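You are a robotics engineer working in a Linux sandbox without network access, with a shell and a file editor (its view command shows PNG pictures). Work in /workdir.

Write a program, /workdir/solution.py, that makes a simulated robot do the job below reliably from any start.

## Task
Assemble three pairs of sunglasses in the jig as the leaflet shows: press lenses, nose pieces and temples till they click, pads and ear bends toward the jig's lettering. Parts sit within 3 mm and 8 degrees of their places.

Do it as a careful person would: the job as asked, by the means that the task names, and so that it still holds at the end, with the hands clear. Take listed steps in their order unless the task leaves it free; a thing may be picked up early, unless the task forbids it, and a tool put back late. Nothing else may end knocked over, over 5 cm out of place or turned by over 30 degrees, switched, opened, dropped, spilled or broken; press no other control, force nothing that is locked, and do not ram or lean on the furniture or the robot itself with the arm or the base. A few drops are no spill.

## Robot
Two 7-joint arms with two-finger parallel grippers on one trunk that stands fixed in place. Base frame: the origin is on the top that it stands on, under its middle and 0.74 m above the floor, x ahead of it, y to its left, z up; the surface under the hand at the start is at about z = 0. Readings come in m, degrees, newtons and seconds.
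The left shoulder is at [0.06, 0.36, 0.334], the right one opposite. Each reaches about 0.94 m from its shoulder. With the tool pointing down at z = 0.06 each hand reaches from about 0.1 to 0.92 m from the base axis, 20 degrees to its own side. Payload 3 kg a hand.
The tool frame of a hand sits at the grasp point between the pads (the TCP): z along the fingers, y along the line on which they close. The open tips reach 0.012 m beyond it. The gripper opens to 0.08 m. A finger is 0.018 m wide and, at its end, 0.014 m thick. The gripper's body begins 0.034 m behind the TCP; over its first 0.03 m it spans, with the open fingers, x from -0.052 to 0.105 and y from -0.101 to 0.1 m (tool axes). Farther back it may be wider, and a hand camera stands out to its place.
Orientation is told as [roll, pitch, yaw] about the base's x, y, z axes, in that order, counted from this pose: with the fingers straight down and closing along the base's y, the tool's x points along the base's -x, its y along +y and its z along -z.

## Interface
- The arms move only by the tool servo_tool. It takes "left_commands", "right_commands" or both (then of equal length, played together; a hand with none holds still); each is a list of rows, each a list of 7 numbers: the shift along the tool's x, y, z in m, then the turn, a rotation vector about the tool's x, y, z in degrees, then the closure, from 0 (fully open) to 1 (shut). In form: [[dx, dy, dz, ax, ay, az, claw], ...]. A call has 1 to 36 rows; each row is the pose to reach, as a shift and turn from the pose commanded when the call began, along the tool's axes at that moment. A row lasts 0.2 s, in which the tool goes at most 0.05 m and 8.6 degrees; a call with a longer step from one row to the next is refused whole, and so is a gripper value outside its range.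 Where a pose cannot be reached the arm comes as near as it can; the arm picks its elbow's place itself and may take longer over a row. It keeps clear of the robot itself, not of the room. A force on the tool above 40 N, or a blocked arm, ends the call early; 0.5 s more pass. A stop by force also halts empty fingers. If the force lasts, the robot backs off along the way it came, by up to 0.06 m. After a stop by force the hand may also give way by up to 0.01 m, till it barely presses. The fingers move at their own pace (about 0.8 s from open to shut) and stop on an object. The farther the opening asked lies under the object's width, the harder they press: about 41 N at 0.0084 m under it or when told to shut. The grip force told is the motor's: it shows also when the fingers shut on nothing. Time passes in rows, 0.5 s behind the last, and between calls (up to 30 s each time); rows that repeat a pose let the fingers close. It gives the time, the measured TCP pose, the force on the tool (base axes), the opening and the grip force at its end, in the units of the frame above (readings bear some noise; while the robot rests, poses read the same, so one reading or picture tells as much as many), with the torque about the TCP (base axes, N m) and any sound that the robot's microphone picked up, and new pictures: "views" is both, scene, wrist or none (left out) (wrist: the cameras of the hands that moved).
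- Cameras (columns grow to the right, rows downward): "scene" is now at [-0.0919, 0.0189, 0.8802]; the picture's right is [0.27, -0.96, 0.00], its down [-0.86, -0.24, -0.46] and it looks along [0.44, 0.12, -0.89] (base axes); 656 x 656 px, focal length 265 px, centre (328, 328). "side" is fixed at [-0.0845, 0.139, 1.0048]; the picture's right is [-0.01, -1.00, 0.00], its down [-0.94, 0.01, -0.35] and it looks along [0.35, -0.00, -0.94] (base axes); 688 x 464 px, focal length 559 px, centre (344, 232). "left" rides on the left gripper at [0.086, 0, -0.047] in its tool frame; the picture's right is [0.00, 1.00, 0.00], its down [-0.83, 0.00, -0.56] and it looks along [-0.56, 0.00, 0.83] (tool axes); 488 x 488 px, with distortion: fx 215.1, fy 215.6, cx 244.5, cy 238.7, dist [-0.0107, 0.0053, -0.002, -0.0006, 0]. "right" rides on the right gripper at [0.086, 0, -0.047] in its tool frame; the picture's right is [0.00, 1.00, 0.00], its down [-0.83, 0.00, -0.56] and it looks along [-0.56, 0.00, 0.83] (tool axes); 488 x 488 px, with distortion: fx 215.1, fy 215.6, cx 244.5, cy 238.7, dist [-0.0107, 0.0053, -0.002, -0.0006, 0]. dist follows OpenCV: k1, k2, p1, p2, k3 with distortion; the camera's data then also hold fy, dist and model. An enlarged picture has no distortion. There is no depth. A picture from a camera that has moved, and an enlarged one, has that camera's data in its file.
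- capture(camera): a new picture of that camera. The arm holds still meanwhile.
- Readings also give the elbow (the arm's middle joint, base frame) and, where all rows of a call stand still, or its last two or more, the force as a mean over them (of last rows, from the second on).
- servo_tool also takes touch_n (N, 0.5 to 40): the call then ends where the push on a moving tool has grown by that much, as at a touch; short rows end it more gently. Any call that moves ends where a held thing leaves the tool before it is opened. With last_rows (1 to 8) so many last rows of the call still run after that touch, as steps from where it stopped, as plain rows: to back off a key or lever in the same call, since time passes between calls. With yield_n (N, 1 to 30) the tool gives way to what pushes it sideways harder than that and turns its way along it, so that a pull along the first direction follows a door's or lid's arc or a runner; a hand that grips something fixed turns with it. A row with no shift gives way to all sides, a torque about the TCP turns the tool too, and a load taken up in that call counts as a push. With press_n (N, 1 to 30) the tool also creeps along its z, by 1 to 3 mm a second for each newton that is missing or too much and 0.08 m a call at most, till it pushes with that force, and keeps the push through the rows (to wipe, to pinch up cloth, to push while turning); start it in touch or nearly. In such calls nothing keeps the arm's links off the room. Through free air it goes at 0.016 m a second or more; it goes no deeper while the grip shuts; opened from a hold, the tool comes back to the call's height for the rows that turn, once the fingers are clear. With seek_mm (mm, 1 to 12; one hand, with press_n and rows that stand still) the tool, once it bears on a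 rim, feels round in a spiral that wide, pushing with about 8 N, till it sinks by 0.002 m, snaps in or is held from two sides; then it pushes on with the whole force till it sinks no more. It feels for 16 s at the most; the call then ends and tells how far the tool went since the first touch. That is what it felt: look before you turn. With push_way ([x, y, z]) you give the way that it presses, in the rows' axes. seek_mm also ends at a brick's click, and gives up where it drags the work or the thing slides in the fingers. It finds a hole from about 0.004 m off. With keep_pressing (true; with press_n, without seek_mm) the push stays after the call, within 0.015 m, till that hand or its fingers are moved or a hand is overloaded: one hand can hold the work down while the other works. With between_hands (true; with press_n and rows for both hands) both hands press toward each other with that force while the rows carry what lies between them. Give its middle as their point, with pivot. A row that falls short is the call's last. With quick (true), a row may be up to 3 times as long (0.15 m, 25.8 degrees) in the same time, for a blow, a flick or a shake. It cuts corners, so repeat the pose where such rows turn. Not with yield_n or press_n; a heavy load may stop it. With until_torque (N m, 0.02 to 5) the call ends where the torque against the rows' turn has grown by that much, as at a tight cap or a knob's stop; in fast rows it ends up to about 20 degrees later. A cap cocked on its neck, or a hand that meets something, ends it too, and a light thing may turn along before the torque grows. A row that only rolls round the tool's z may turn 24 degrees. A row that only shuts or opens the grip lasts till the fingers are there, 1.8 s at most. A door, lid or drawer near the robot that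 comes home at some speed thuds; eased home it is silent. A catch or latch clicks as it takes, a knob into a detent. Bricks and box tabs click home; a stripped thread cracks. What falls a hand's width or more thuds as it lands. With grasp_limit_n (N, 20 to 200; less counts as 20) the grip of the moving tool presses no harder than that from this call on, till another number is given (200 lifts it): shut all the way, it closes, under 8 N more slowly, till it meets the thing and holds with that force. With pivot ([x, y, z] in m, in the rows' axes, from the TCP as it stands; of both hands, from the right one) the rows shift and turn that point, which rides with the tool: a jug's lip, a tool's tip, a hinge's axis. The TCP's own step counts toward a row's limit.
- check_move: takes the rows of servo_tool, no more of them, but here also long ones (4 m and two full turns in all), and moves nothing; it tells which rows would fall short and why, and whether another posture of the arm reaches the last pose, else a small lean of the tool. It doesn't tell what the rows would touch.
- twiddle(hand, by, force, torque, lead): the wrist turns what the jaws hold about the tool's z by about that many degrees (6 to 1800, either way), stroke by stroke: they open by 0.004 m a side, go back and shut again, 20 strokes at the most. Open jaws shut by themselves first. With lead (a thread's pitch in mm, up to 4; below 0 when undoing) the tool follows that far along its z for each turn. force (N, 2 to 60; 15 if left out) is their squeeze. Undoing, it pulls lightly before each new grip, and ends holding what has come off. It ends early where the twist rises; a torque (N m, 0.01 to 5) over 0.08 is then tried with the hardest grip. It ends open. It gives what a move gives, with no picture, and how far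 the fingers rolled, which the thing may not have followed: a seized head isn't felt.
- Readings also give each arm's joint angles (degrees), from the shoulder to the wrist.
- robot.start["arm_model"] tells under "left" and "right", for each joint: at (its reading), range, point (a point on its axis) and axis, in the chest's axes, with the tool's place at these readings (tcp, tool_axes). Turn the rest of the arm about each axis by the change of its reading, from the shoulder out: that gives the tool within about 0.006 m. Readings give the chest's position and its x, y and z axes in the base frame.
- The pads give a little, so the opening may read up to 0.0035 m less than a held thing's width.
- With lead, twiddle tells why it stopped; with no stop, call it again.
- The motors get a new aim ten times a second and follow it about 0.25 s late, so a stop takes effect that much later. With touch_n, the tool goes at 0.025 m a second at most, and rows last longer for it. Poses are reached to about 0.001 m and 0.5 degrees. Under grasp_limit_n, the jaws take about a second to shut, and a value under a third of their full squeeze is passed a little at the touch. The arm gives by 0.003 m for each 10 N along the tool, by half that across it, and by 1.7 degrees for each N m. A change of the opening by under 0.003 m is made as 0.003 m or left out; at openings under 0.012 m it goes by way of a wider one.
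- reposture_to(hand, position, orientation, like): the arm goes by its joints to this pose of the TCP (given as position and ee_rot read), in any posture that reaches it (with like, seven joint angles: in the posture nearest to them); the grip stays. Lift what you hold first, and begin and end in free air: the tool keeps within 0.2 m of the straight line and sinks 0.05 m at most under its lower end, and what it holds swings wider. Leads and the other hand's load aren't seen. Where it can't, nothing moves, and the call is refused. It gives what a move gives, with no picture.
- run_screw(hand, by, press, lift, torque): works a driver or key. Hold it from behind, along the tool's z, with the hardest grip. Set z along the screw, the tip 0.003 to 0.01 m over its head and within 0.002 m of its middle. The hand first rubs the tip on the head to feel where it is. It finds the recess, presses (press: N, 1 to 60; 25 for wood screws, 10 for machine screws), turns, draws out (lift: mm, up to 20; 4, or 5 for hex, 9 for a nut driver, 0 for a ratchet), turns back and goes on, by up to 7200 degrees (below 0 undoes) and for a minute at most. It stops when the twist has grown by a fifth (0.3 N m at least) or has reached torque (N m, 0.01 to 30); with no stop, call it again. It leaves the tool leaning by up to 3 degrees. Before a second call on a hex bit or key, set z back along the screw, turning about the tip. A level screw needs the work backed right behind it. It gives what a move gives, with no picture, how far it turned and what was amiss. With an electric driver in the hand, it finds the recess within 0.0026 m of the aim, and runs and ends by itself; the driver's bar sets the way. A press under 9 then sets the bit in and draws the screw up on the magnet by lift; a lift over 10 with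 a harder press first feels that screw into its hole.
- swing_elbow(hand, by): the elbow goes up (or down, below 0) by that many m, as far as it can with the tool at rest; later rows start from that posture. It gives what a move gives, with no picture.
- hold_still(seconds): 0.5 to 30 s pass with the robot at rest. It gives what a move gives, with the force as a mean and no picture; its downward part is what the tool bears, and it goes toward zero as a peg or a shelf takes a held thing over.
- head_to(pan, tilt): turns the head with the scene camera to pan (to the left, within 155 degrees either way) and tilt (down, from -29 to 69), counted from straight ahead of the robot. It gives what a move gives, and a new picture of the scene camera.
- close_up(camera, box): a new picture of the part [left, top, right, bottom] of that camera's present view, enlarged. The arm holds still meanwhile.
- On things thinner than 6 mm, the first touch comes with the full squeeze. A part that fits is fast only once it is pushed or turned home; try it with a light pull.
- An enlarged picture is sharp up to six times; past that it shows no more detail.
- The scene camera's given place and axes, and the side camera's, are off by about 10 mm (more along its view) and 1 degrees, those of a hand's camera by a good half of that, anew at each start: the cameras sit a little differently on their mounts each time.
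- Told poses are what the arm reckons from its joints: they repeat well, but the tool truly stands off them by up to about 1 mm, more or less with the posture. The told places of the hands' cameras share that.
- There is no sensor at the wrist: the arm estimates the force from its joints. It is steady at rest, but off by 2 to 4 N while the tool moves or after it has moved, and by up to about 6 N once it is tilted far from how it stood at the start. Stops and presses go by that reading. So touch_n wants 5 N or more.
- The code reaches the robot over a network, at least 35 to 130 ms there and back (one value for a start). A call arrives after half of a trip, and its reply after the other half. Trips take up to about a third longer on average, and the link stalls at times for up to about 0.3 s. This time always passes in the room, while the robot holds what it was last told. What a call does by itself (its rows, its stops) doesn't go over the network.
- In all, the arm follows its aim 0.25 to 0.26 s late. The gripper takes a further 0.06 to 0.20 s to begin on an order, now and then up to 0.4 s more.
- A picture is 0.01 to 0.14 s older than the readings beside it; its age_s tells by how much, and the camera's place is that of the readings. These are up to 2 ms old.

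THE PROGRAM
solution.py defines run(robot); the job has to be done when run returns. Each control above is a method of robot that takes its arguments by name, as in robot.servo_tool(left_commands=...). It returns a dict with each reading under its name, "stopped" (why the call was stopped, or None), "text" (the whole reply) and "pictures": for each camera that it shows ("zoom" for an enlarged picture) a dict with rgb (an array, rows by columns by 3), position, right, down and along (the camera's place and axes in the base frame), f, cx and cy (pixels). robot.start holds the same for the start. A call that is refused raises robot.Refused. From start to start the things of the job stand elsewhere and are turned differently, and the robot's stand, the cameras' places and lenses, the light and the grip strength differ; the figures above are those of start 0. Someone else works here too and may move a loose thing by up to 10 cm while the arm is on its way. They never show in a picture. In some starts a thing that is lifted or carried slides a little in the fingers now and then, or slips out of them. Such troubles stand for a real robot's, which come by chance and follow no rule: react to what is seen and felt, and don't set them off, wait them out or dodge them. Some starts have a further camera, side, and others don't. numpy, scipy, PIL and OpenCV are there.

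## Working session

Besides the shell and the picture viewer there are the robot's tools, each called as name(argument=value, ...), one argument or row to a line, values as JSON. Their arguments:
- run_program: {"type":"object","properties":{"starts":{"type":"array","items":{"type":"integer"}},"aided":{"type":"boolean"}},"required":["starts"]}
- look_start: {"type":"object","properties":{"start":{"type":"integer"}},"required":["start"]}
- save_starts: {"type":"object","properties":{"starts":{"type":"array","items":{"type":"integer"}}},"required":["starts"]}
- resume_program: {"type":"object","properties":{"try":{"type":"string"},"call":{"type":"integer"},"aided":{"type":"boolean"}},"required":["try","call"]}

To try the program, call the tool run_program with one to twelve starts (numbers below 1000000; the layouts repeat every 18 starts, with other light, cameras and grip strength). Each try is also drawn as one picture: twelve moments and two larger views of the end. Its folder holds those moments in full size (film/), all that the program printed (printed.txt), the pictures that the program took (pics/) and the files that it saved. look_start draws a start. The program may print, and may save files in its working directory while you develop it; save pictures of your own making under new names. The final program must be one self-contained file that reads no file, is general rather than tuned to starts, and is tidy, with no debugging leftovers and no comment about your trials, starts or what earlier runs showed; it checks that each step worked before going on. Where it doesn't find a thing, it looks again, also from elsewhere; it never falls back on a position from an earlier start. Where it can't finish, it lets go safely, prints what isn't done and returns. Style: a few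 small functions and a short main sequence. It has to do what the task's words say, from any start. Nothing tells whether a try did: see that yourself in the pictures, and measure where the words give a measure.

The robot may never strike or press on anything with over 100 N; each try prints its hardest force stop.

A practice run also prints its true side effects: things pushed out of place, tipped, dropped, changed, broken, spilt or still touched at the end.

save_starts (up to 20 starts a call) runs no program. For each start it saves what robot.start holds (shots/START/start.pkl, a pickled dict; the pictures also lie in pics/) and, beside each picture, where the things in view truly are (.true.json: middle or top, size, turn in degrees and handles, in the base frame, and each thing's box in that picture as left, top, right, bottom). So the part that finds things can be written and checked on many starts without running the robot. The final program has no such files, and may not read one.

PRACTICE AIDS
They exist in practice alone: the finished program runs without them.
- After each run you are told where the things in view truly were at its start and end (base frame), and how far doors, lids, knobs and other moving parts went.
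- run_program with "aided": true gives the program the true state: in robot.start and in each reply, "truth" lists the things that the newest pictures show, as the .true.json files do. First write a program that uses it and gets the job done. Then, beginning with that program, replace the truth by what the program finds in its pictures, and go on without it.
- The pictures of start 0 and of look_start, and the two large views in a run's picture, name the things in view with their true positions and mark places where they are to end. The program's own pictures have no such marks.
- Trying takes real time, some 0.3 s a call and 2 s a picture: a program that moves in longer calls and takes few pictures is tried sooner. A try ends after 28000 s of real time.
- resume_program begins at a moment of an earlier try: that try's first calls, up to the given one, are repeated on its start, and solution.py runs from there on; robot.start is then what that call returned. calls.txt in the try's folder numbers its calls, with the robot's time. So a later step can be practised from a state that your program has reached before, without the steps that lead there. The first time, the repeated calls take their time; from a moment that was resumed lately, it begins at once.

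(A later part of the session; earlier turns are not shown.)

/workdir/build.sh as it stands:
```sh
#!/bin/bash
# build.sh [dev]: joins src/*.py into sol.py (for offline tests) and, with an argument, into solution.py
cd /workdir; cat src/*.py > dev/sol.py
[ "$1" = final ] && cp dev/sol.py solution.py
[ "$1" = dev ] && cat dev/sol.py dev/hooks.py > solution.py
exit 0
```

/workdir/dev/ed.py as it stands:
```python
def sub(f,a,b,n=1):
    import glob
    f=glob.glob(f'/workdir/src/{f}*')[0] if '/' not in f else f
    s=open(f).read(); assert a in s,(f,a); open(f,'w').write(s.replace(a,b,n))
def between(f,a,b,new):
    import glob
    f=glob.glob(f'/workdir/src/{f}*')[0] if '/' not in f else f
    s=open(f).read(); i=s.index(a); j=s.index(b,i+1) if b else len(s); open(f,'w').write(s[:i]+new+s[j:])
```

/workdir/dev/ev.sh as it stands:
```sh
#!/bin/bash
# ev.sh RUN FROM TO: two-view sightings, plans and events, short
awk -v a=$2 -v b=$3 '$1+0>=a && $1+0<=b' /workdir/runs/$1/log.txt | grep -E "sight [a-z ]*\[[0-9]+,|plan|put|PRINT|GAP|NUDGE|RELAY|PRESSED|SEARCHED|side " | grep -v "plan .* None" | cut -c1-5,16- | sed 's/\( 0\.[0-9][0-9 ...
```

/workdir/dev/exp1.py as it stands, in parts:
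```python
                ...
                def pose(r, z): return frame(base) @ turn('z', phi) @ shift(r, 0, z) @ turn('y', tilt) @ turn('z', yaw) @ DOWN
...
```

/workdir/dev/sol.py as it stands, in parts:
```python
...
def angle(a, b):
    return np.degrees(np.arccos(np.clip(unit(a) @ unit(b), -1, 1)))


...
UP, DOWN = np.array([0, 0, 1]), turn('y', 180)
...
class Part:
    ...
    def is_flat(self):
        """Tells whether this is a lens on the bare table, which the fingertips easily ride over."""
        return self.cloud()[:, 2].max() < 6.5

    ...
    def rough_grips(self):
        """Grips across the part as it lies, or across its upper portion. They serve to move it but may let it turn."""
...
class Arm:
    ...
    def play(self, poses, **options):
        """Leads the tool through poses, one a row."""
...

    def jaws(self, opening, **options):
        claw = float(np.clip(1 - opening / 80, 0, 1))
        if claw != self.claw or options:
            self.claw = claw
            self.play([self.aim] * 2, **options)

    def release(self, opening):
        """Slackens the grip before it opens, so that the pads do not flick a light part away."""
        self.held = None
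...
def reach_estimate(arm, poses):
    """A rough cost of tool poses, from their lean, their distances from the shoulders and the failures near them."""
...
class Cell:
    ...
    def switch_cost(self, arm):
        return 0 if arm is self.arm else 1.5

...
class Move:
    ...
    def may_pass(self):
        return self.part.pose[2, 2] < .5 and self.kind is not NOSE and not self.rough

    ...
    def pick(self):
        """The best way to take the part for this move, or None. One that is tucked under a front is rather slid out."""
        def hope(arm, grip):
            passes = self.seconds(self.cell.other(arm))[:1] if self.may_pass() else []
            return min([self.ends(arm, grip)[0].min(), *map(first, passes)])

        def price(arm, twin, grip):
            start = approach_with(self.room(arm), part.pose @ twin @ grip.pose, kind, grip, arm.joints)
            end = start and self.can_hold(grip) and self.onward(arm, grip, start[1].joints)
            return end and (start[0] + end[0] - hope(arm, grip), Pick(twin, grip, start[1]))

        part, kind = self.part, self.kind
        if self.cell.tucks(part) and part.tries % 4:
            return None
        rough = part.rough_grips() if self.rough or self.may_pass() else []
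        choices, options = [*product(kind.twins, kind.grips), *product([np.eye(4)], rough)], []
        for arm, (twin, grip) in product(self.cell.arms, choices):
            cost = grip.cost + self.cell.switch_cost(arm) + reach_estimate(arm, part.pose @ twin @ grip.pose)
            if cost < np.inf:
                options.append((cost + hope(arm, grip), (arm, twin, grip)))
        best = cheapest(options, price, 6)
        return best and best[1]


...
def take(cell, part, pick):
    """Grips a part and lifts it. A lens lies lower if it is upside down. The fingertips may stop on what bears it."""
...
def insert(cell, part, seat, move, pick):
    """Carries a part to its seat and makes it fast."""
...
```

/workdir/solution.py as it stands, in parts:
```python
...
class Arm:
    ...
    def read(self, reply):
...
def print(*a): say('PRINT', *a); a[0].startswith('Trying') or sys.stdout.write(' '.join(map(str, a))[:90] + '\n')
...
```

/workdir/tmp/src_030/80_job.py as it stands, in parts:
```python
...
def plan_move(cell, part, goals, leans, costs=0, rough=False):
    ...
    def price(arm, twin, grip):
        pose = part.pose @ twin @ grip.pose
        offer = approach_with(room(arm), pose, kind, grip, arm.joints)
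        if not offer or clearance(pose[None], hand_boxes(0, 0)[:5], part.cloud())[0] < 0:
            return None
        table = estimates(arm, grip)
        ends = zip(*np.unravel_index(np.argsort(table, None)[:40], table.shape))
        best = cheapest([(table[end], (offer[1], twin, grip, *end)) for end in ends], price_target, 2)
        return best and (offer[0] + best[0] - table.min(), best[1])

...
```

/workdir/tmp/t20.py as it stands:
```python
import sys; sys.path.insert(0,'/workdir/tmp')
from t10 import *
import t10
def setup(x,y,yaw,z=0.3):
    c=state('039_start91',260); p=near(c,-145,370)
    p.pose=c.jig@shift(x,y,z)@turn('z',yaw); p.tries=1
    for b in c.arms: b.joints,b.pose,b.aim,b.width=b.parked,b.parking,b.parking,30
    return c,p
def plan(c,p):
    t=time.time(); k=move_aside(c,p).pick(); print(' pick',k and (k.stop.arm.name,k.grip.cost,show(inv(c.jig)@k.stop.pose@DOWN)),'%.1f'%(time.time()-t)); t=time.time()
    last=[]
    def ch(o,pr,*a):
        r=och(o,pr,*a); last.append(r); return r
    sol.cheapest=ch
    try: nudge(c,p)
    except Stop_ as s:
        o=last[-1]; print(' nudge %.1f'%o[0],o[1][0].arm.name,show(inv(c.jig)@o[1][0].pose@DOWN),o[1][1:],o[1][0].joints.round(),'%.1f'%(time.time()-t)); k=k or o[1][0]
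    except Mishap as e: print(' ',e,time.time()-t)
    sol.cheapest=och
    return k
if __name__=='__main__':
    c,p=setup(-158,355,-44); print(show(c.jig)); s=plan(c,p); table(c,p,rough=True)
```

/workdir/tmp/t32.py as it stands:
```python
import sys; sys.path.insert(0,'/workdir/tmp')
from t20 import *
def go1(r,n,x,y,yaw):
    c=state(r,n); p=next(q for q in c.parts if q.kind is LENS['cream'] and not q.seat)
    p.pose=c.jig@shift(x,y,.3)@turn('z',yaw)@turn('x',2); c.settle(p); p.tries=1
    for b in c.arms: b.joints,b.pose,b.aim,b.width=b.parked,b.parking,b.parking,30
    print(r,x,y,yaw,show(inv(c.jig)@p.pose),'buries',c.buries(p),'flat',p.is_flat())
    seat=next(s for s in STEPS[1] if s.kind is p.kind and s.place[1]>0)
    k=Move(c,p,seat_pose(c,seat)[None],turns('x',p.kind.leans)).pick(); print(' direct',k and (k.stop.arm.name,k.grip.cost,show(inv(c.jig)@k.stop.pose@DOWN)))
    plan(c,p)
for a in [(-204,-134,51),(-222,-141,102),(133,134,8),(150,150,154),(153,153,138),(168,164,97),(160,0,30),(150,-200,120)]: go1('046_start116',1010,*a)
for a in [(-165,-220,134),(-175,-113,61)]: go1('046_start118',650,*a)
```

```bash
cd /workdir; for s in 36 38 40 10; do echo == $s; n=$(grep "WORK spoil" runs/050_start$s/log.txt | head -1 | awk '{print $1}'); bash dev/ev.sh 050_start$s $n 3000 | grep -v " goal \|GAP" | cut -c1-100 | tail -n +7; done
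```

```text
== 36
 350 sight green lens [90, 91] 0.54 [-71 -232 24][-0 -0 0 ] 
 350 plan green lens left cost 3 open 60 rough pick [-71 -232 33][-0 -0 -29]
 358 ASIDE RELAY
 395 sight blue lens [97, 98] 0.80 [-165 -60 -0][-0 0 -1 ] 
 395 plan blue lens right cost 0 open 46 pick [-165 -60 12][0 0 89]
 395 ASIDE NUDGE
 406 sight blue lens [99, 100] 0.83 [-161 -34 -0][-0 0 -0] 
 406 plan blue lens right cost 0 open 46 pick [-161 -34 12][0 -0 89]
 417 the fingers missed a blue lens.
 422 sight blue lens [102, 103] 0.89 [-161 -34 -0][0 0 -0] 
 422 plan blue lens right cost 0 open 46 pick [-161 -34 12][0 0 -90]
 448 ASIDE side flipped
 448 a blue lens cannot be set down as it is held.
 469 sight brown lens [114, 115] 0.90 [-164 -140 0][-0 -0 -91] 
 469 plan brown lens left cost 0 open 57 pick [-164 -139 14][0 -20 -101]
 469 ASIDE NUDGE
 480 sight brown lens [116, 117] 0.85 [-199 -138 -0][-0 -2 2] 
 480 plan brown lens left cost 0 open 57 pick [-199 -138 12][0 0 52]
 508 ASIDE side flipped
 508 a brown lens cannot be set down as it is held.
 528 sight brown lens [128, 129] 0.83 [-164 -140 2][-180 0 1] 
 528 plan brown lens left cost 4 open 53 rough pick [-164 -140 12][0 -0 0]
 537 ASIDE RELAY
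 580 PRESSED brown lens True
 586 sight green lens [135, 136] 0.56 [-165 140 -0][0 0 45 ] 
 586 plan green lens right cost 0 open 50 pick [-165 140 12][0 -0 135]
 586 ASIDE NUDGE
 597 sight green lens [137, 138] 0.66 [-199 160 -1][0 -0 42] 
 597 plan green lens right cost 3 open 50 pick [-199 160 12][0 -0 -47]
 622 the right arm found no way.
 633 sight green lens [139, 140] 0.52 [-199 160 -0][1 0 41] 
 633 plan green lens right cost 0 open 50 pick [-198 159 13][0 -20 131]
 658 ASIDE side flipped
 658 a green lens cannot be set down as it is held.
 680 sight blue lens [151, 152] 0.88 [-164 -59 2][-180 -0 -45] 
 680 plan blue lens right cost 4 open 56 rough pick [-164 -59 12][0 0 130]
 689 ASIDE RELAY
 731 PRESSED blue lens True
 735 sight green lens [158, 159] 0.65 [-165 -142 2][-179 -2 179] 
 735 plan green lens left cost 4 open 56 rough pick [-165 -142 12][0 -0 0]
 744 ASIDE RELAY
 786 PRESSED green lens True
 802 PRINT All parts are on their seats.
== 38
 378 sight green lens [94, 95] 0.39 [-71 -232 24][-0 0 -0] 
 378 plan green lens left cost 2 open 60 pick [-71 -232 35][-0 0 -0]
 386 ASIDE RELAY
 432 sight blue lens [101, 102] 0.71 [-166 -61 0][-0 -2 49] 
 432 plan blue lens right cost 0 open 46 pick [-166 -61 14][0 -10 -40]
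 432 ASIDE NUDGE
 448 sight blue lens [103, 104] 0.77 [-161 -37 0 ][0 2 -130] 
 448 plan blue lens left cost 0 open 46 pick [-161 -37 13 ][0 0 139]
 478 ASIDE side flipped
 478 a blue lens cannot be set down as it is held.
 497 sight blue lens [115, 116] 0.85 [-165 -60 2][179 0 -0] 
 497 plan blue lens left cost 4 open 56 rough pick [-165 -60 12][0 -0 -0]
 506 ASIDE RELAY
 543 PRESSED blue lens True
 549 sight brown lens [122, 123] 0.76 [-163 220 0][0 0 2] 
 549 plan brown lens right cost 0 open 57 pick [-163 220 13][0 0 132]
 549 ASIDE NUDGE
 561 sight brown lens [124, 125] 0.80 [-149 191 0][-0 0 2] 
 561 plan brown lens right cost 0 open 57 pick [-149 191 13][0 -0 -167]
 586 ASIDE side flipped
 586 a brown lens cannot be set down as it is held.
 607 sight brown lens [136, 137] 0.80 [-164 220 2][180 -0 171 ] 
 607 plan brown lens right cost 4 open 53 rough pick [-164 220 12][0 -0 19]
 616 ASIDE RELAY
 657 PRESSED brown lens True
 661 sight green lens [143, 144] 0.67 [-245 -21 -1][-1 2 45] 
 661 plan green lens left cost 3 open 50 pick [-244 -22 14][0 30 -44]
 661 ASIDE NUDGE
 685 sight green lens [145, 146] 0.50 [-197 -39 0][-0 -1 45] 
 685 plan green lens right cost 0 open 50 pick [-197 -39 13][0 0 -44]
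 718 ASIDE side flipped
 718 a green lens cannot be set down as it is held.
 742 sight green lens [157, 158] 0.56 [-164 220 2][179 -0 89] 
 742 plan green lens right cost 4 open 56 rough pick [-164 220 12][0 -0 -90]
 750 ASIDE RELAY
 793 PRESSED green lens True
 809 PRINT All parts are on their seats.
== 40
 440 sight green lens [115, 116] 0.53 [-68 -154 24][-2 1 -1] 
 440 plan green lens left cost 2 open 60 pick [-68 -154 35][-2 1 -1]
 448 ASIDE RELAY
 449 PRINT spoil a green lens slipped out of the fingers
 456 sight green lens [119, 120, 119, 120] 0.36 [-49 -117 6][-0 4 119] 
 456 SEARCHED missing []
 461 sight blue lens [121, 122] 0.69 [-162 20 -1 ][-0 -0 -2] 
 461 plan blue lens left cost 0 open 46 pick [-163 19 12][0 10 -92]
 487 ASIDE side flipped
 487 a blue lens cannot be set down as it is held.
 500 sight blue lens [132, 133] 0.73 [-162 28 -1][-0 -0 42] 
 500 SEARCHED missing []
 504 sight blue lens [134, 135] 0.71 [1 -160 22][-0 -0 -0] 
 504 plan blue lens left cost 0 open 46 pick [1 -160 35][0 -0 -90]
 530 PRESSED blue lens False
 538 sight blue lens [139, 140, 139, 140] 0.52 [-71 -30 15][2 2 13] 
 538 a blue lens does not lie on its seat.
 543 sight blue lens [141, 142, 141, 142] 0.77 [-72 -28 17][4 1 13] 
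 563 PRESSED blue lens True
 567 sight brown lens [143, 144] 0.67 [-212 101 -0][-0 -1 0] 
 567 plan brown lens right cost 0 open 57 pick [-212 100 13][-0 -20 110]
 576 a brown lens slipped out of the fingers.
 584 sight brown lens [147, 148] 0.72 [-218 113 -0][-0 -0 2] 
 584 SEARCHED missing []
 589 sight brown lens [149, 150] 0.72 [72 -231 22][1 -1 -0] 
 589 plan brown lens right cost 0 open 57 pick [72 -231 35][-2 -0 109]
 620 PRESSED brown lens True
 627 sight green lens [154, 155] 0.44 [-75 -234 23][1 2 178] 
 627 plan green lens left cost 0 open 50 pick [-76 -234 35][2 -1 -91]
 659 PRESSED green lens True
 675 PRINT All parts are on their seats.
== 10
 352 plan brown lens right cost 2 open 57 pick [73 -224 35][-1 -0 1]
 360 ASIDE RELAY
 394 sight green lens [91, 92] 0.74 [-70 -231 24][-0 0 0] 
 394 plan green lens left cost 2 open 60 pick [-70 -231 35][-0 0 0]
 403 ASIDE RELAY
 442 sight blue lens [98, 99] 0.68 [0 -232 25][0 -0 1 ] 
 442 plan blue lens right cost 0 open 46 pick [0 -232 35][-0 -0 91 ]
 477 PRESSED blue lens True
 485 sight brown lens [103, 104] 0.49 [-85 -380 0][-2 -1 3] 
 485 plan brown lens left cost 0 open 57 pick [-85 -379 14][-0 -20 -86]
 494 a brown lens slipped out of the fingers.
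 500 SEARCHED missing []
 506 sight brown lens [107, 108] 0.80 [72 -159 24][-1 -0 2] 
 506 plan brown lens left cost 0 open 57 pick [72 -159 35][0 -1 -127]
 539 PRESSED brown lens True
 545 sight green lens [112, 113] 0.59 [-164 -341 -0][-0 1 45] 
 545 plan green lens right cost 0 open 50 pick [-163 -341 13][-0 20 -44]
 558 a green lens slipped out of the fingers.
 562 SEARCHED missing []
 566 sight green lens [116, 117] 0.49 [-67 -151 24][-0 -0 -1] 
 566 plan green lens right cost 0 open 50 pick [-67 -151 35][-0 0 88]
 596 PRESSED green lens True
 611 PRINT All parts are on their seats.
```

```bash
cd /workdir; awk '($1+0>=406 && $1+0<=417)' runs/050_start36/log.txt | grep -v " pic " | cut -c1-5,16-150 | sed 's/  */ /g'; awk '($1+0>=487 && $1+0<=494)' runs/050_start10/log.txt | grep -v " pic " | cut -c1-5,16-170 | sed 's/  */ /g' | tail -7;  awk '($1+0>=482 && $1+0<=492)' runs/050_start40/log.txt | grep -v " pic " | cut -c1-5,16-170 | sed 's/  */ /g' | tail -12
cat > tmp/e5.py <<'E'
import sys; sys.path.insert(0,'dev')
from ed import *
sub('80','''        """The best way to take the part for this move, or None. One that is tucked under a front is rather slid out."""
''','''        """The best way to take the part for this move, or None.

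        One that is tucked under a front is rather slid out, as is a flat one that only a leaning hand could take."""
''')
sub('80','''            cost = grip.cost + self.cell.switch_cost(arm) + reach_estimate(arm, part.pose @ twin @ grip.pose)
            if cost < np.inf:
''','''            pose = part.pose @ twin @ grip.pose
            cost = grip.cost + self.cell.switch_cost(arm) + reach_estimate(arm, pose)
            if cost < np.inf and angle(-pose[:3, 2], UP) < steepest:
''')
sub('80','''        rough = part.rough_grips() if self.rough or self.may_pass() else []
''','''        rough = part.rough_grips() if self.rough or self.may_pass() else []
        steepest = 5 if part.is_flat() and part.tries < 5 else 90
''')
E
python tmp/e5.py; ./build.sh dev; awk 'length>120' dev/sol.py; python tmp/t32.py
```

```text
 406 sight blue lens [99, 100] 0.83 0.83 0.83 0.83 0.83 0.83 0.83 0.83 0.83 0.83 0.83 0.83 0.83 0.83 0.83 0.83 0.48 0.36 0.35 0.32 0.22 0
 406 plan blue lens right cost 0.0 open 46 pick [-161.1 -34.6 12.7][ 0. -0. 89.2]
 407 . repos r [256.6 27.9 56.3] [ 2 16 66] F [ 1 -1 2] w0.0 q[ 58 20 4 138 0 39 -3] 
 408 . repos r [203.3 -14.6 53. ] [ 0 0 89] F [0 0 2] w0.0 q[ 58 12 7 159 -8 9 -16] 
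 409 . servo r [203.2 -14.5 53. ] [ 0 0 89] F [0 0 1] w45.6 
 410 fit blue lens [101] [-161. -35. 0.4][ 0. -0. 0.1] d [ 0.1 -0.4 -0.8 0. -0. 0.9] sup 0.84
 410 fit blue lens [101] [-161. -35. 0.4][ 0. 0.2 -0. ] d [ 0.1 -0.4 -0.8 0. 0.2 0.8] sup 0.84
 410 fit blue lens [101] [-161. -35. 0.4][-0. 0.1 0. ] d [ 0.1 -0.4 -0.8 -0. 0.1 0.8] sup 0.84
 411 . servo r [203.4 -15.2 52.9] [ 0 0 90] F [0 0 1] w45.6 
 412 . servo r {'touch_n': 8} [203.7 -15.4 29.4] [ 0 0 90] F [0 1 2] w45.6 
 413 . servo r {'touch_n': 6} [203.5 -15. 12.3] [ 0 0 90] F [0 0 4] w45.6 
 414 . servo r {'grasp_limit_n': 22} [203.5 -14.9 12.4] [ 0 0 90] F [-2 0 3] w39.7 STOP ol passed its limit at 40 N (the readings 
 415 . servo r [203.6 -15. 12.3] [ 0 0 90] F [-1 0 3] w40.6 
 416 . servo r [203.6 -14.9 12.3] [ 0 0 90] F [-1 0 3] w45.6 
 417 . servo r [203.4 -15. 52.8] [ 0 0 90] F [ 1 -2 1] w45.6 
 417 PRINT Trying again: the fingers missed a blue lens.
 489 fit brown lens [105] [ -84.5 -380. 1.2][-0.4 0. 3.6] d [ 1.1 0.8 -0.5 -0.4 0. 0.3] sup 0.82
 490 . servo l [ 229.6 -108.9 54.3] [ 0 -20 -87] F [-1 0 0] w57.1 
 491 . servo l {'touch_n': 8} [ 230.1 -109.1 30.9] [ 0 -20 -87] F [-1 -1 1] w57.1 
 492 . servo l {'touch_n': 6} [ 229.8 -108.6 15.3] [ 0 -20 -87] F [0 2 2] w57.1 STOP l changed by as much as was asked; the commanded pose now lies on 
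 493 . servo l {'grasp_limit_n': 22} [ 229.7 -108.6 15.3] [ 0 -20 -87] F [0 2 1] w43.5 
 494 . servo l [ 230. -109.1 29.4] [ 0 -20 -87] F [-2 -1 0] w28.8 STOP stopped in row 2 (left hand): the held thing left the tool; the commanded pos
 494 PRINT Trying again: a brown lens slipped out of the fingers.
 485 bow [7.79, -0.12]
 486 . servo l [ 516.4 -106.7 563.8] [ 0 -28 -135] F [1 1 0] w32.7 
 487 fit blue lens [130] [ 147.9 -130.2 552.3][ 37.3 0. 134.4] d [-0.2 -1. 0.7 -0.4 -0.5 -0.7] sup 0.93
 487 bow [9.44, -0.05]
 487 ASIDE side flipped
 487 PRINT Trying again: a blue lens cannot be set down as it is held.
 488 . servo l [ 516.2 -106.8 584.1] [ 0 -28 -135] F [1 2 0] w32.7 
 488 put [-165.5 20.5 19.8][ 0. 10. 135.] goal [-165. 20. 2.][180. 0. 45.]
 489 . repos l [590.9 -99.8 374. ] [ 2 8 -134] F [0 0 1] w32.7 q[ 41 26 2 77 -9 75 -88] 
 490 . repos l [505.7 -78.3 200. ] [ -4 29 -174] F [0 0 1] w32.7 q[ 48 19 0 118 -46 38 -90] 
 491 . repos l [198.8 41.2 60. ] [ 0 10 134] F [ 2 -2 1] w18.0 q[ 55 11 -2 159 -83 1 -90] stopped (left hand): the held thing left the tool; the c
 492 . servo l [199.3 41.2 80.4] [ 0 10 134] F [-1 1 0] w0.0 
046_start116 -204 -134 51 [-204.  -134.     1.8] [ 0.  0. 51.] buries False flat True
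 direct None
 pick ('right', 2.0, '[-204.  -134.    13.3] [   0.   -0. -129.]') 1.4
 nudge 12.1 left [-216.2 -169.    14.3] [   0.   -15.  -119.9] (array([35.  , 60.62,  0.  ]), 0) [ 51.  39.  27. 119. -21.  16. -29.] 2.3
046_start116 -222 -141 102 [-222.  -141.     1.8] [  0.   0. 102.] buries False flat True
 direct None
 pick None 0.6
 nudge 15.0 left [-195.4 -166.4   14.4] [-0.  30.   0.1] (array([-35.  ,  60.62,   0.  ]), 0) [ 53.  43.  23. 104.  18.  47.  58.] 2.4
046_start116 133 134 8 [133.  134.    1.8] [0. 0. 8.] buries False flat True
 direct None
 pick ('left', 2.0, '[133.  134.   13.3] [ 0. -0.  8.]') 1.3
 nudge 10.3 left [123.  173.8  13.3] [0.  0.  0.1] (array([  7.81, -44.32,   0.  ]), 0) [ 32.  24.  -0. 135.  -0.  21.  32.] 0.6
046_start116 150 150 154 [150.  150.    1.8] [  0.   0. 154.] buries False flat True
 direct None
 pick None 1.6
 nudge 11.3 left [144.5 109.6  13.3] [0.  0.  0.1] (array([-12.16,  68.94,   0.  ]), 0) [ 36.  29.  -0. 124.  -0.  26.  36.] 2.6
046_start116 153 153 138 [153.  153.    1.8] [  0.   0. 138.] buries False flat True
 direct None
 pick None 1.7
 nudge 14.0 left [150.1 114.6  14.3] [ -0.  -15.    0.1] (array([-12.16,  68.94,   0.  ]), 0) [ 60.  31. -21. 132.   4.   8.  38.] 11.5
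046_start116 168 164 97 [168.  164.    1.8] [ 0.  0. 97.] buries False flat True
 direct None
 pick None 1.7
 nudge 19.1 left [159.6 148.1  17.8] [ -0.  -15.    0.1] (array([-32.5 , -56.29,   0.  ]), 4) [ 56.  29. -21. 134.   6.   6.  33.] 32.1
046_start116 160 0 30 [160.    0.    1.8] [ 0.  0. 30.] buries False flat True
 direct None
 pick None 1.8
 nudge 17.3 left [145.   37.8  14.3] [ -0.  -15.    0.1] (array([  7.81, -44.32,   0.  ]), 0) [ 49.  33.  -8. 121. -23.  16.  64.] 27.8
046_start116 150 -200 120 [ 150.  -200.     1.8] [  0.   0. 120.] buries False flat True
 direct ('right', 4.0, '[ 146.5 -202.    14.1] [ 0. -0. 30.]')
 pick ('left', 4.0, '[ 146.5 -202.    14.1] [ 0. -0. 30.]') 1.6
 nudge 16.6 right [ 152.9 -235.4   14.3] [ -0.  -15.    0.1] (array([-7.81, 44.32,  0.  ]), 0) [ 11.  21.  -6. 152.  -4.  -7.  10.] 3.0
046_start118 -165 -220 134 [-165.  -220.     1.8] [  0.   0. 134.] buries False flat True
 direct None
 pick ('left', 0.0, '[-165.  -220.    13.3] [   0.   -0. -136.]') 1.3
 nudge 8.4 left [-166.2 -257.2   13.1] [ -0.   -0.  -29.8] (array([-7.81, 44.32,  0.  ]), 0) [ 56.  11.  15. 162. -20.   8.  60.] 1.1
046_start118 -175 -113 61 [-175.  -113.     1.8] [ 0.  0. 61.] buries False flat True
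 direct None
 pick ('left', 0.0, '[-175.  -113.    13.3] [  0.  -0. 151.]') 1.4
 nudge 12.3 left [-211.1  -92.7   13.1] [ -0.   -0.  -29.8] (array([ 34.47, -28.93,   0.  ]), 0) [  83.   11.  -15.  162. -160.   -8. -161.] 1.4
```

```bash
cd /workdir; cat > tmp/e6.py <<'E'
import sys; sys.path.insert(0,'dev')
from ed import *
sub('50','''    def jaws(self, opening, **options):
        claw = float(np.clip(1 - opening / 80, 0, 1))
        if claw != self.claw or options:
            self.claw = claw
            self.play([self.aim] * 2, **options)
''','''    def jaws(self, opening, **options):
        """Opens or shuts the fingers, and goes on if a jolt halts them."""
        claw = float(np.clip(1 - opening / 80, 0, 1))
        if claw != self.claw or options:
            self.claw = claw
            if self.play([self.aim] * 2, **options)['stopped']:
                self.play([self.aim] * 2, **options)
''')
E
python tmp/e6.py; cat src/20_shapes.py | sed -n 1,175p
```

```text
# ---------------------------------------------------------------- shapes

def rectangle(x, y, z, half_x, half_y):
    return np.array([(x + i * half_x, y + j * half_y, z) for i, j in ((-1, -1), (1, -1), (1, 1), (-1, 1))])


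def oval(x, y, z, half_x, half_y, power=2, offset=0, count=40):
    """A superellipse, moved outward by an offset."""
    angles = np.arange(count) * 2 * np.pi / count
    ray = np.c_[np.cos(angles), np.sin(angles)]
    rim = ray / norm(ray, power, axis=1)[:, None] * (half_x, half_y)
    outward = unit(np.sign(ray) * np.abs(ray) ** (power - 1) / (half_x, half_y))
    return np.c_[rim + offset * outward + (x, y), np.full(count, z)]


def solid(rings):
    """Closes a stack of rings at both ends. A list of rings that ends as it began is closed already."""
    rings = np.array(rings, float)
    caps = np.broadcast_to(rings.mean(1, keepdims=True), rings.shape)
    return np.concatenate([caps[:1], rings, caps[-1:]])


def box(x0, x1, y0, y1, z0, z1):
    return solid([rectangle((x0 + x1) / 2, (y0 + y1) / 2, z, abs(x1 - x0) / 2, abs(y1 - y0) / 2) for z in (z0, z1)])


def lathe(x, y, profile, count=20):
    return [oval(x, y, z, radius, radius, count=count) for radius, z in profile]


class Shape:
    """The surface of a rigid thing, made of stacks of rings."""

    def __init__(self, *stacks):
        quads, edges = [], []
        for stack in map(np.array, stacks):
            a, d = stack[:-1], stack[1:]
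            b, c = np.roll(a, -1, 1), np.roll(d, -1, 1)
            normal = unit(np.cross(c - a, d - b))
            quads.append(np.stack([a, b, c, d, normal], 2).reshape(-1, 5, 3))
            for end, axis in ((b, 0), (d, 1)):
                edges.append(np.stack([a, end, normal, np.roll(normal, 1, axis)], 2).reshape(-1, 4, 3))
        self.quads, self.edges = np.vstack(quads), np.vstack(edges)
        triangles = np.vstack([self.quads[:, [0, 1, 2]], self.quads[:, [0, 2, 3]]])
        areas = norm(np.cross(triangles[:, 1] - triangles[:, 0], triangles[:, 2] - triangles[:, 0]), axis=1) / 2
        self.triangles = triangles[areas > 1e-6]
        corners = self.quads[:, 0]
        self.middle = (corners.min(0) + corners.max(0)) / 2
        self.radius = norm(corners - self.middle, axis=1).max()

    def cloud(self, step):
        """Points about a step apart on the surface."""
        points = []
        for a, b, c, d, _ in self.quads:
            u = np.linspace(0, 1, int(max(norm(b - a), norm(c - d)) / step) + 2)[:, None, None]
            v = np.linspace(0, 1, int(max(norm(d - a), norm(c - b)) / step) + 2)[:, None]
            points.append(((a + (b - a) * u) * (1 - v) + (d + (c - d) * u) * v).reshape(-1, 3))
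        points = np.vstack(points)
        return points[np.unique(np.round(points / step), axis=0, return_index=True)[1]]

    def hides(self, points, eye):
        """Tells which points lie behind this shape as seen from the eye."""
        rays = self.triangles - eye
        rays = rays[np.linalg.det(rays) < -1e-6]
        sight = points - eye
        weights = inv(rays.transpose(0, 2, 1)).astype(np.float32) @ sight.T.astype(np.float32)
        return ((weights.min(1) > -1e-6) & (weights.sum(1) > 1 + 0.2 / norm(sight, axis=1))).any(0)

    def outline(self, eye, count):
        """Points on the creases and contours that the eye sees, and the edges' directions there."""
        start, end, left, right = self.edges.transpose(1, 0, 2)
        facing = [((eye - start) * normal).sum(1) > 0 for normal in (left, right)]
        seen = (facing[0] != facing[1]) | (facing[0] & ((left * right).sum(1) < 0.8))
        start, along = start[seen], (end - start)[seen]
        lengths = np.r_[0, np.cumsum(norm(along, axis=1))]
        marks = (np.arange(count) + 0.5) / count * lengths[-1]
        k = np.searchsorted(lengths, marks) - 1
        points = start[k] + unit(along[k]) * (marks - lengths[k])[:, None]
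        seen = ~self.hides(points, eye)
        return points[seen], unit(along[k])[seen]

    def skin(self, eye, count):
        """Points on the faces that the eye sees, evenly spread over its view."""
        views = np.maximum(-np.linalg.det(self.triangles - eye), 0)
        k = np.searchsorted(np.cumsum(views), (np.arange(count) + 0.5) / count * views.sum())
        points = (self.triangles[k] * rng.dirichlet((2, 2, 2), count)[:, :, None]).sum(1)
        return points[~self.hides(points, eye)]


def front_shape(lens):
    """Face down on z = 0, brow toward +x."""
    rim = [(3.2, 0), (4, 1.1), (4, 5.5), (3.3, 6.4), (1.5, 6.4), (.3, 4.7), (.3, 2.6), (-1.3, 2.6), (-1.3, 0), (3.2, 0)]
    socket = [(0, 6.5, 5), (12.4, 6.5, 5), (12.4, 4.55, 3.05), (10.9, 3.15, 1.65), (3, 3.15, 1.65)]
    return Shape(*[[oval(0, y, z, *lens, offset) for offset, z in rim] for y in (-33, 33)],
                 *[solid([rectangle(8, y, *level) for level in socket]) for y in (-66.5, 66.5)],
                 box(4, 12, -12, 12, 1.5, 5.4), solid(lathe(8, 0, [(1.8, 4), (1.8, 9.8), (.9, 10.8)], 12)))


def lens_shape(lens):
    """The lower side of its edge on z = 0, bulging downward."""
    half_x, half_y, power = lens
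    levels = [(.01, -1.9), (.6, -1.25), (1, 0), (1, 2), (.6, .75), (.01, .1)]
    return Shape([oval(0, 0, z, half_x * size, half_y * size, power) for size, z in levels])


def nose_shape():
    """The middle of its hub at the origin, pads toward -x."""
    hub = lathe(0, 0, [(5.5, -4.8), (5.5, 4.8), (3.2, 4.8), (2, 3.6), (2, -3.6), (3.2, -4.8), (5.5, -4.8)])
    pad = [(-4.8, .6), (-4.2, 0), (4.2, 0), (4.8, .6)]
    return Shape(hub, *[apply(turn('z', -17.6 * side),
                              solid([oval(-10.2, 3.6 * side, z, 7.1 - cut, 1.72 - cut, 8, 0, 16) for z, cut in pad]))
                        for side in (-1, 1)])


def temple_shape():
    """Upright, its shoulder at the origin, the ear bend toward -x."""
    shaft = [(0, 0, 4.8), (0, 24, 4.8), (0, 60, 3.45), (0, 88, 3), (-4, 101, 3.4), (-12.5, 116, 4.6),
             (-25, 133, 5.4), (-30, 138.2, 2.6)]
    return Shape(solid([rectangle(x, 0, z, half, 2) for x, z, half in shaft]), box(-5.2, 5.2, -2.3, 2.3, 3.2, 6.4),
                 solid([rectangle(0, 0, z, 3 - cut, 1.5 - cut) for z, cut in ((-6.6, .8), (-5.6, 0), (0, 0))]))


def finger_solids(opening):
    """Both fingers in the tool frame: pad, backing and shank."""
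    tip = [(-5.5, 8.8), (8.7, 8.8), (10.6, 7.9), (12, 5.5)]
    sections = [[(z, half, inner, outer) for z, half in tip] for inner, outer in ((0, 9.5), (9.5, 14.5))]
    sections.append([(-37, 10.5, 17.8, 27), (-24, 10, 17.8, 26.7), (-5.5, 8.8, 8.4, 15.7)])
    return [solid([rectangle(0, side * (opening + inner + outer) / 2, z, half, (outer - inner) / 2)
                   for z, half, inner, outer in section]) for section in sections for side in (-1, 1)]


def jig_solids():
    """The jig's plate with its three nests, its lettering toward -x."""
    solids, profile = [box(-117.4, 117.4, -97.4, 97.4, 0, 8)], ((8, 2.6), (17.4, 2.6), (20.4, 1.33))
    for row in ROWS.values():
        solids.append(box(row - 16, row + 18, -76, 76, 8, 13))
        for side in (-1, 1):
            end = shift(row + 8) @ turn('z', 90 - 90 * side)
            walls = [[rectangle(0, 77 - half, z, 12, half) for z, half in profile]]
            walls += [[rectangle(x * (12 - half), 68.2, z, half, 3.8) for z, half in profile] for x in (-1, 1)]
            solids += [apply(end, solid(rings)) for rings in walls + [lathe(0, 88, [(6, 8), (6, 8.5)])]]
    return solids


def tray_solids():
    """The trays and the temple rack beside the jig."""
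    solids = [box(-111.5, 111.5, 130, 269, 0, 6), box(-111.5, 111.5, -323, -128, 0, 6), box(-123, 123, 313, 356, 0, 6)]
    for row in ROWS.values():
        solids += [box(row - 11, row + 11, 134, 266, 6, 18), box(row - 13, row + 13, -306, -282, 6, 12)]
        solids += [solid(lathe(row, y, [(11, 6), (11, 22)])) for y in (-160, -232)]
    return solids


ROWS = {'cream': -72, 'red': 0, 'black': 72}
LENSES = {'cream': (17, 24, 2), 'red': (22.5, 22.5, 2), 'black': (19, 24, 3.9)}
RACK = [shift(x, 335, 12.5) @ turn('z', -90) @ turn('y', -3) for x in range(-100, 101, 40)]
JIG = Shape(*jig_solids())
NESTS = Shape(*[box(row - 10, row + 12, -55, 55, 12.9, 13) for row in ROWS.values()])
HOLDERS = Shape(*[box(x - 7, x + 7, 325, 345, 6, 32) for x in place(np.array(RACK))[:, 0]])
STATION = Shape(*jig_solids(), *tray_solids())
SHEET = Shape(solid([rectangle(0, 0, 0, 1, 215), rectangle(152, 0, 264, 1, 215)]))
LEAFLET = Shape(solid([rectangle(86, 0, 0, 87, 220), rectangle(163, 0, 268, 10, 220)]))
SURROUNDINGS = Shape(box(-140, 130, -700, -445, 0, 8), box(-115, 115, -700, -465, 0, 170),
                     box(130, 370, -900, -500, 0, 275), box(365, 366, -900, 610, 0, 1000),
                     box(-700, 365, 595, 596, 0, 1000))
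```

```bash
cd /workdir; cat src/30_vision.py
```

```text
# ---------------------------------------------------------------- vision

TRAITS = np.array([[1 / 3, 1, 0], [1 / 3, -1, -1], [1 / 3, 0, 1]], np.float32)


class Picture:
    """An image, its pinhole camera, the colour it gives to grey, and the (shape, pose) pairs in its way."""

    def __init__(self, image, camera, focal, centre, grey=160, blockers=()):
        self.image, self.camera, self.focal, self.centre = image, camera, focal, centre
        self.grey, self.blockers = grey, blockers

    def project(self, points):
        local = (points - place(self.camera)) @ self.camera[:3, :3]
        return local[..., :2] / np.maximum(local[..., 2:], 1) * self.focal + self.centre

    def shows(self, points):
        pixels = self.project(points)
        seen = ((pixels > 3) & (pixels < np.array(self.image.shape[1::-1]) - 4)).all(1)
        for shape, pose in self.blockers:
            seen &= ~shape.hides(apply(inv(pose), points), place(inv(pose) @ self.camera))
        return seen

    def around(self, point, radius, grain):
        """The part round a point, turned to face it and resampled to a grain in mm a pixel."""
        sight = point - place(self.camera)
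        right = unit(np.cross(self.camera[:3, 1], sight))
        axes = np.c_[right, np.cross(unit(sight), right), unit(sight)]
        return self.warped(axes, norm(sight) / grain, np.full(2, radius / grain), np.full(2, int(2 * radius / grain)))

    def warped(self, axes, focal, centre, size):
        """The view from the same place with other axes and another lens."""
        def lens(f, c):
            return np.array([[f, 0, c[0]], [0, f, c[1]], [0, 0, 1]])
        fine = int(np.clip(np.ceil(self.focal / focal), 1, 6))
        mapping = lens(focal * fine, (centre + .5) * fine - .5) @ axes.T @ self.camera[:3, :3]
        image = cv2.warpPerspective(self.image, mapping @ inv(lens(self.focal, self.centre)), tuple(size * fine),
                                    flags=cv2.INTER_LINEAR, borderMode=cv2.BORDER_REPLICATE)
        image = cv2.resize(image, tuple(size), interpolation=cv2.INTER_AREA)
        return Picture(image, frame(place(self.camera), axes), focal, centre, self.grey)

    def from_above(self, point, size, grain):
        """A map of the level square round a point, in which things keep their size wherever they lie."""
        sight = (point - place(self.camera)) @ DOWN[:3, :3] / grain
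        return self.warped(DOWN[:3, :3], sight[2], size / 2 - sight[:2], np.full(2, size))

    def tones(self):
        return cv2.GaussianBlur(np.sqrt(self.image.astype(np.float32)), (0, 0), 0.9)

    def edge_field(self):
        """For each pixel a complex number: how surely an edge runs there, at twice the angle of its normal."""
        tones = self.tones()
        slope = cv2.Sobel(tones, cv2.CV_32F, 1, 0, scale=1 / 8) + 1j * cv2.Sobel(tones, cv2.CV_32F, 0, 1, scale=1 / 8)
        field = (slope ** 2).sum(2)
        strength = np.sqrt(np.abs(field))
        return field / (strength + 1e-6) / (strength + 0.3)


def sample(image, pixels):
    rows, columns = (np.clip(pixels[..., k] + .5, 0, image.shape[1 - k] - 1).astype(int) for k in (1, 0))
    return image[rows, columns]


def seen_outline(shape, pose, picture, count):
    points, along = shape.outline(place(inv(pose) @ picture.camera), count)
    seen = picture.shows(apply(pose, points))
    return points[seen], along[seen]


def edge_pixels(picture, poses, points, along):
    """Where edge points fall in the picture, and their normals there as complex numbers."""
    pixels = picture.project(apply(poses, points))
    tangent = (picture.project(apply(poses, points + along / 10)) - pixels) @ (1, 1j)
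    return pixels, 1j * tangent / (np.abs(tangent) + 1e-9)


def doubt(pose, picture, spread):
    """The covariance of a pose from its spread along and about its axes, and along the line of sight."""
    sight = np.r_[unit(place(inv(pose) @ picture.camera)), 0, 0, 0] * spread[6]
    return np.diag(np.square(spread[:6])) + np.outer(sight, sight)


def climb(shape, guess, pictures, spread, grains, pivot):
    """Improves a rough pose by drawing many round it and following those that best lie on edges."""
    centred = guess @ pivot
    mean, scatter = np.zeros(6), doubt(centred, pictures[0], spread)
    prior, margin = inv(scatter), 2.5 * np.trace(scatter[:3, :3]) ** .5
    pose = guess
    for grain in grains:
        views = []
        for picture in pictures:
            patch = picture.around(apply(pose, shape.middle)[0], 1.1 * shape.radius + margin, grain)
            views.append((patch, patch.edge_field(), seen_outline(shape, pose, picture, 200)))
        for _ in range(4):
            steps = rng.multivariate_normal(mean, scatter, 200)
            poses = centred @ untwist(steps) @ inv(pivot)
            scores = -0.002 * (steps @ prior * steps).sum(1)
            for patch, field, outline in views:
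                pixels, normals = edge_pixels(patch, poses, *outline)
                scores += (sample(field, pixels) * normals.conj() ** 2).real.sum(1) / 150 / len(views)
            best = steps[np.argsort(-scores)[:16]]
            mean, scatter = best.mean(0), 0.7 * np.cov(best.T) + 0.3 * scatter
        pose = centred @ untwist(mean) @ inv(pivot)
    return pose


def nearest_edges(tones, pixels, normals, reach):
    """Along each normal, the distance to the likeliest edge within about reach pixels, and a weight for it."""
    steps = np.arange(-2 * reach - 2, 2 * reach + 2.1, .5)
    line = (pixels @ (1, 1j))[:, None] + normals[:, None] * steps
    values = cv2.remap(tones, line.real.astype(np.float32), line.imag.astype(np.float32), cv2.INTER_CUBIC,
                       borderMode=cv2.BORDER_REPLICATE)
    slope = norm(values[:, 2:] - values[:, :-2], axis=2)
    before, here, after, steps = slope[:, :-2], slope[:, 1:-1], slope[:, 2:], steps[2:-2]
    merit = (here >= before) * (here > after) * np.minimum(here, .6) * np.exp(-(steps / reach) ** 2 / 2)
    best = np.arange(len(merit)), merit.argmax(1)
    nudge = (before - after)[best] / np.minimum((before - 2 * here + after)[best], -1e-9) / 4
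    return steps[best[1]] + np.clip(nudge, -.5, .5), np.clip((merit[best] - .06) / .3, 0, 1)


def polish(shape, guess, pictures, spread, grain, pivot=np.eye(4)):
    """Fits the shape's edges to the nearest edges in the pictures."""
    centred = guess @ pivot
    patches = [picture.around(apply(guess, shape.middle)[0], 1.15 * shape.radius + 5, grain) for picture in pictures]
    tones = [patch.tones() for patch in patches]
    step, prior = np.zeros(6), 3 * inv(doubt(centred, pictures[0], spread))
    for reach in (3, 2.5, 2, 1.5, 1.5):
        poses = centred @ untwist(step + np.eye(7, 6, -1) / 100) @ inv(pivot)
        table = np.zeros((0, 8))
        for picture, patch, tone in zip(pictures, patches, tones):
            pixels, normals = edge_pixels(patch, poses, *seen_outline(shape, poses[0], picture, 400))
            if normals.size:
                slopes = ((pixels[1:] - pixels[0]) @ (1, 1j) * normals[0].conj()).real * 100
                edges = nearest_edges(tone, pixels[0], normals[0], reach)
                table = np.vstack([table, np.column_stack([*slopes, *edges])])
        slopes, gaps, weights, change = table[:, :6], table[:, 6], table[:, 7], np.zeros(6)
        for _ in range(6):
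            trust = weights / (1 + (2 * (gaps - slopes @ change) / reach) ** 2)
            change = np.linalg.solve(slopes.T * trust @ slopes + prior, slopes.T * trust @ gaps - prior @ step)
        step += change
    return centred @ untwist(step) @ inv(pivot)


def fit(shape, guess, pictures, spread, grain, pivot=None):
    """The pose near a guess that suits the pictures best.

    The spread counts in the frame of a pivot, or else at the shape's middle along the base's axes."""
    pivot = frame(shape.middle, guess[:3, :3].T) if pivot is None else pivot
    rough = climb(shape, guess, pictures, spread, (4 * grain, 2.5 * grain, 1.5 * grain), pivot)
    return polish(shape, rough, pictures, spread, grain, pivot)


def support(shape, pose, picture, grain):
    """From 0 to 1, how well the picture shows the shape's edges on all of its sides."""
    patch = picture.around(apply(pose, shape.middle)[0], 1.15 * shape.radius + 5, grain)
    pixels, normals = edge_pixels(patch, pose, *seen_outline(shape, pose, picture, 400))
    if len(pixels) < 30:
        return 0
    gaps, weights = nearest_edges(patch.tones(), pixels, normals, 1.5)
    found = weights / (1 + gaps ** 2) * (np.cos(np.angle(sample(patch.edge_field(), pixels) / normals ** 2)) > .6)
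    outward = normals * np.sign(((pixels - patch.centre) @ (1, 1j) / normals).real)
    sides = (np.angle(outward) / np.pi * 3 + 3).astype(int) % 6
    counts = np.bincount(sides)
    return np.exp(np.average(np.log(np.bincount(sides, found) / (counts + 1e-9) + .02), weights=np.minimum(counts, 12)))


def solve_mount(jig, jig_views, finger_views):
    """The error in a camera's told place, and the jig's pose, from (told camera, fitted pose) pairs."""
    def gaps(view, pose, mount, marks):
        camera, seen = view
        a, b = apply(inv(camera) @ seen, marks), apply(inv(camera @ mount) @ pose, marks)
        return ((a[:, :2] / a[:, 2:] - b[:, :2] / b[:, 2:]) * a[:, 2:]).ravel()

    def residuals(x):
        mount, pose = untwist(x[:6]), jig @ untwist([*x[6:9], 0, 0, x[9]])
        pads = np.vstack([rectangle(0, 0, z, 9, 25) for z in (-5, 12)])
        return np.concatenate([*[gaps(view, pose, mount, rectangle(0, 0, 10, 110, 90)) for view in jig_views],
                               *[4 * gaps(view, np.eye(4), mount, pads) for view in finger_views],
                               x[:6] * np.repeat([.03, .3], 3)])

    x = least_squares(residuals, np.zeros(10), loss='soft_l1', f_scale=.4).x
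    return untwist(x[:6]), jig @ untwist([*x[6:9], 0, 0, x[9]])


def skin_colours(shape, pose, picture, count=150):
    points = apply(pose, shape.skin(place(inv(pose) @ picture.camera), count))
    return sample(picture.image, picture.project(points[picture.shows(points)]))


def traits(colours, grey):
    """The logarithms of brightness, redness and blueness."""
    return np.log(colours / grey + .03).astype(np.float32) @ TRAITS


def likeness(colours, grey, tint):
    """How well colours suit a tint, which is a mean and a spread of their traits."""
    return np.exp(-(((traits(colours, grey) - tint[0]) / tint[1]) ** 2).sum(-1) / 2).astype(np.float32)


def silhouette(picture, tint):
    """A picture of only those patches that have a tint's hue, without the edges that show through them."""
    found = traits(cv2.GaussianBlur(picture.image, (0, 0), .7), picture.grey)
    hue = found @ (0, 1, 1j) / complex(*tint[0][1:])
    darkness = tint[0][0] - found[..., 0]
    share = np.clip([3 * hue.real - .6, 2 - np.abs(np.angle(hue)) / .45, 3 + 4 * darkness], 0, 1).prod(0)
    image = 160 * np.exp(share[..., None] * (tint[0] @ inv(TRAITS)))
    return Picture(image.astype(np.uint8), picture.camera, picture.focal, picture.centre, 160, picture.blockers)


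def bow(picture, pose, half_width):
    """The thickness of a thin thing seen along a pose's x, and how far its middle bows toward the pose's -z."""
    across, up = np.meshgrid(np.linspace(-1, 1, 25), np.arange(-9, 9.1, .25))
    tones = sample(picture.tones(), picture.project(apply(pose, np.stack([0 * up, across * half_width, up], -1))))
    cover = np.clip(norm(tones - np.linspace(tones[0], tones[-1], len(tones)), axis=2) / 2 - .4, 1e-6, 1)
    return cover.sum(0).mean() / 4, np.polyfit(across[0], (cover * up).sum(0) / cover.sum(0), 2)[0]


def correlate(spectrum, pixels, values):
    """The mean of a map times the values at some pixels, for every shift of those pixels."""
    template = np.zeros(spectrum.shape, np.complex64)
    columns, rows = np.round(pixels - len(spectrum) / 2).astype(int).T
    np.add.at(template, (rows, columns), values / len(pixels))
    return spectrum * fft.fft2(template).conj()


def matches(shape, tint, attitudes, picture, point, reach, grain):
    """Rough poses within reach of a point, from the best match of outline and colour on."""
    size = fft.next_fast_len(int(2 * (reach + 1.3 * shape.radius) / grain))
    view = picture.from_above(point, size, grain)
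    edges = fft.fft2(view.edge_field().astype(np.complex64))
    colour = fft.fft2(likeness(view.image, picture.grey, tint))
    surround = correlate(colour, view.project(oval(*point, shape.radius, shape.radius)), -.4)
    poses, scores = frame(point) @ np.array(attitudes) @ shift(*-shape.middle), []
    for pose in poses:
        eye = place(inv(pose) @ view.camera)
        pixels, normals = edge_pixels(view, pose, *shape.outline(eye, int(12 * shape.radius / grain)))
        inside = correlate(colour, view.project(apply(pose, shape.skin(eye, 100))), .6)
        scores.append(fft.ifft2(correlate(edges, pixels, normals ** 2) + inside + surround).real)
    best, choice = np.max(scores, 0), np.argmax(scores, 0)
    rows, columns = np.nonzero(best == cv2.dilate(best, np.ones((9, 9))))
    offsets = np.c_[size / 2 - columns, rows - size / 2, 0 * rows] * grain
    return [frame(offsets[k]) @ poses[choice[rows[k], columns[k]]] for k in np.argsort(-best[rows, columns])
            if np.abs(offsets[k]).max() <= reach]
```

```bash
cd /workdir && cp -r src tmp/src_051 && echo "37 none" > tmp/modes.txt && ./build.sh final && wc -l solution.py && awk 'length>120' solution.py | wc -l && python -c "import ast;ast.parse(open('solution.py').read());print('ok')" && grep -n "open(\|pickle\|hooks\|truth" solution.py | head
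```

```text
2005 solution.py
0
ok
```

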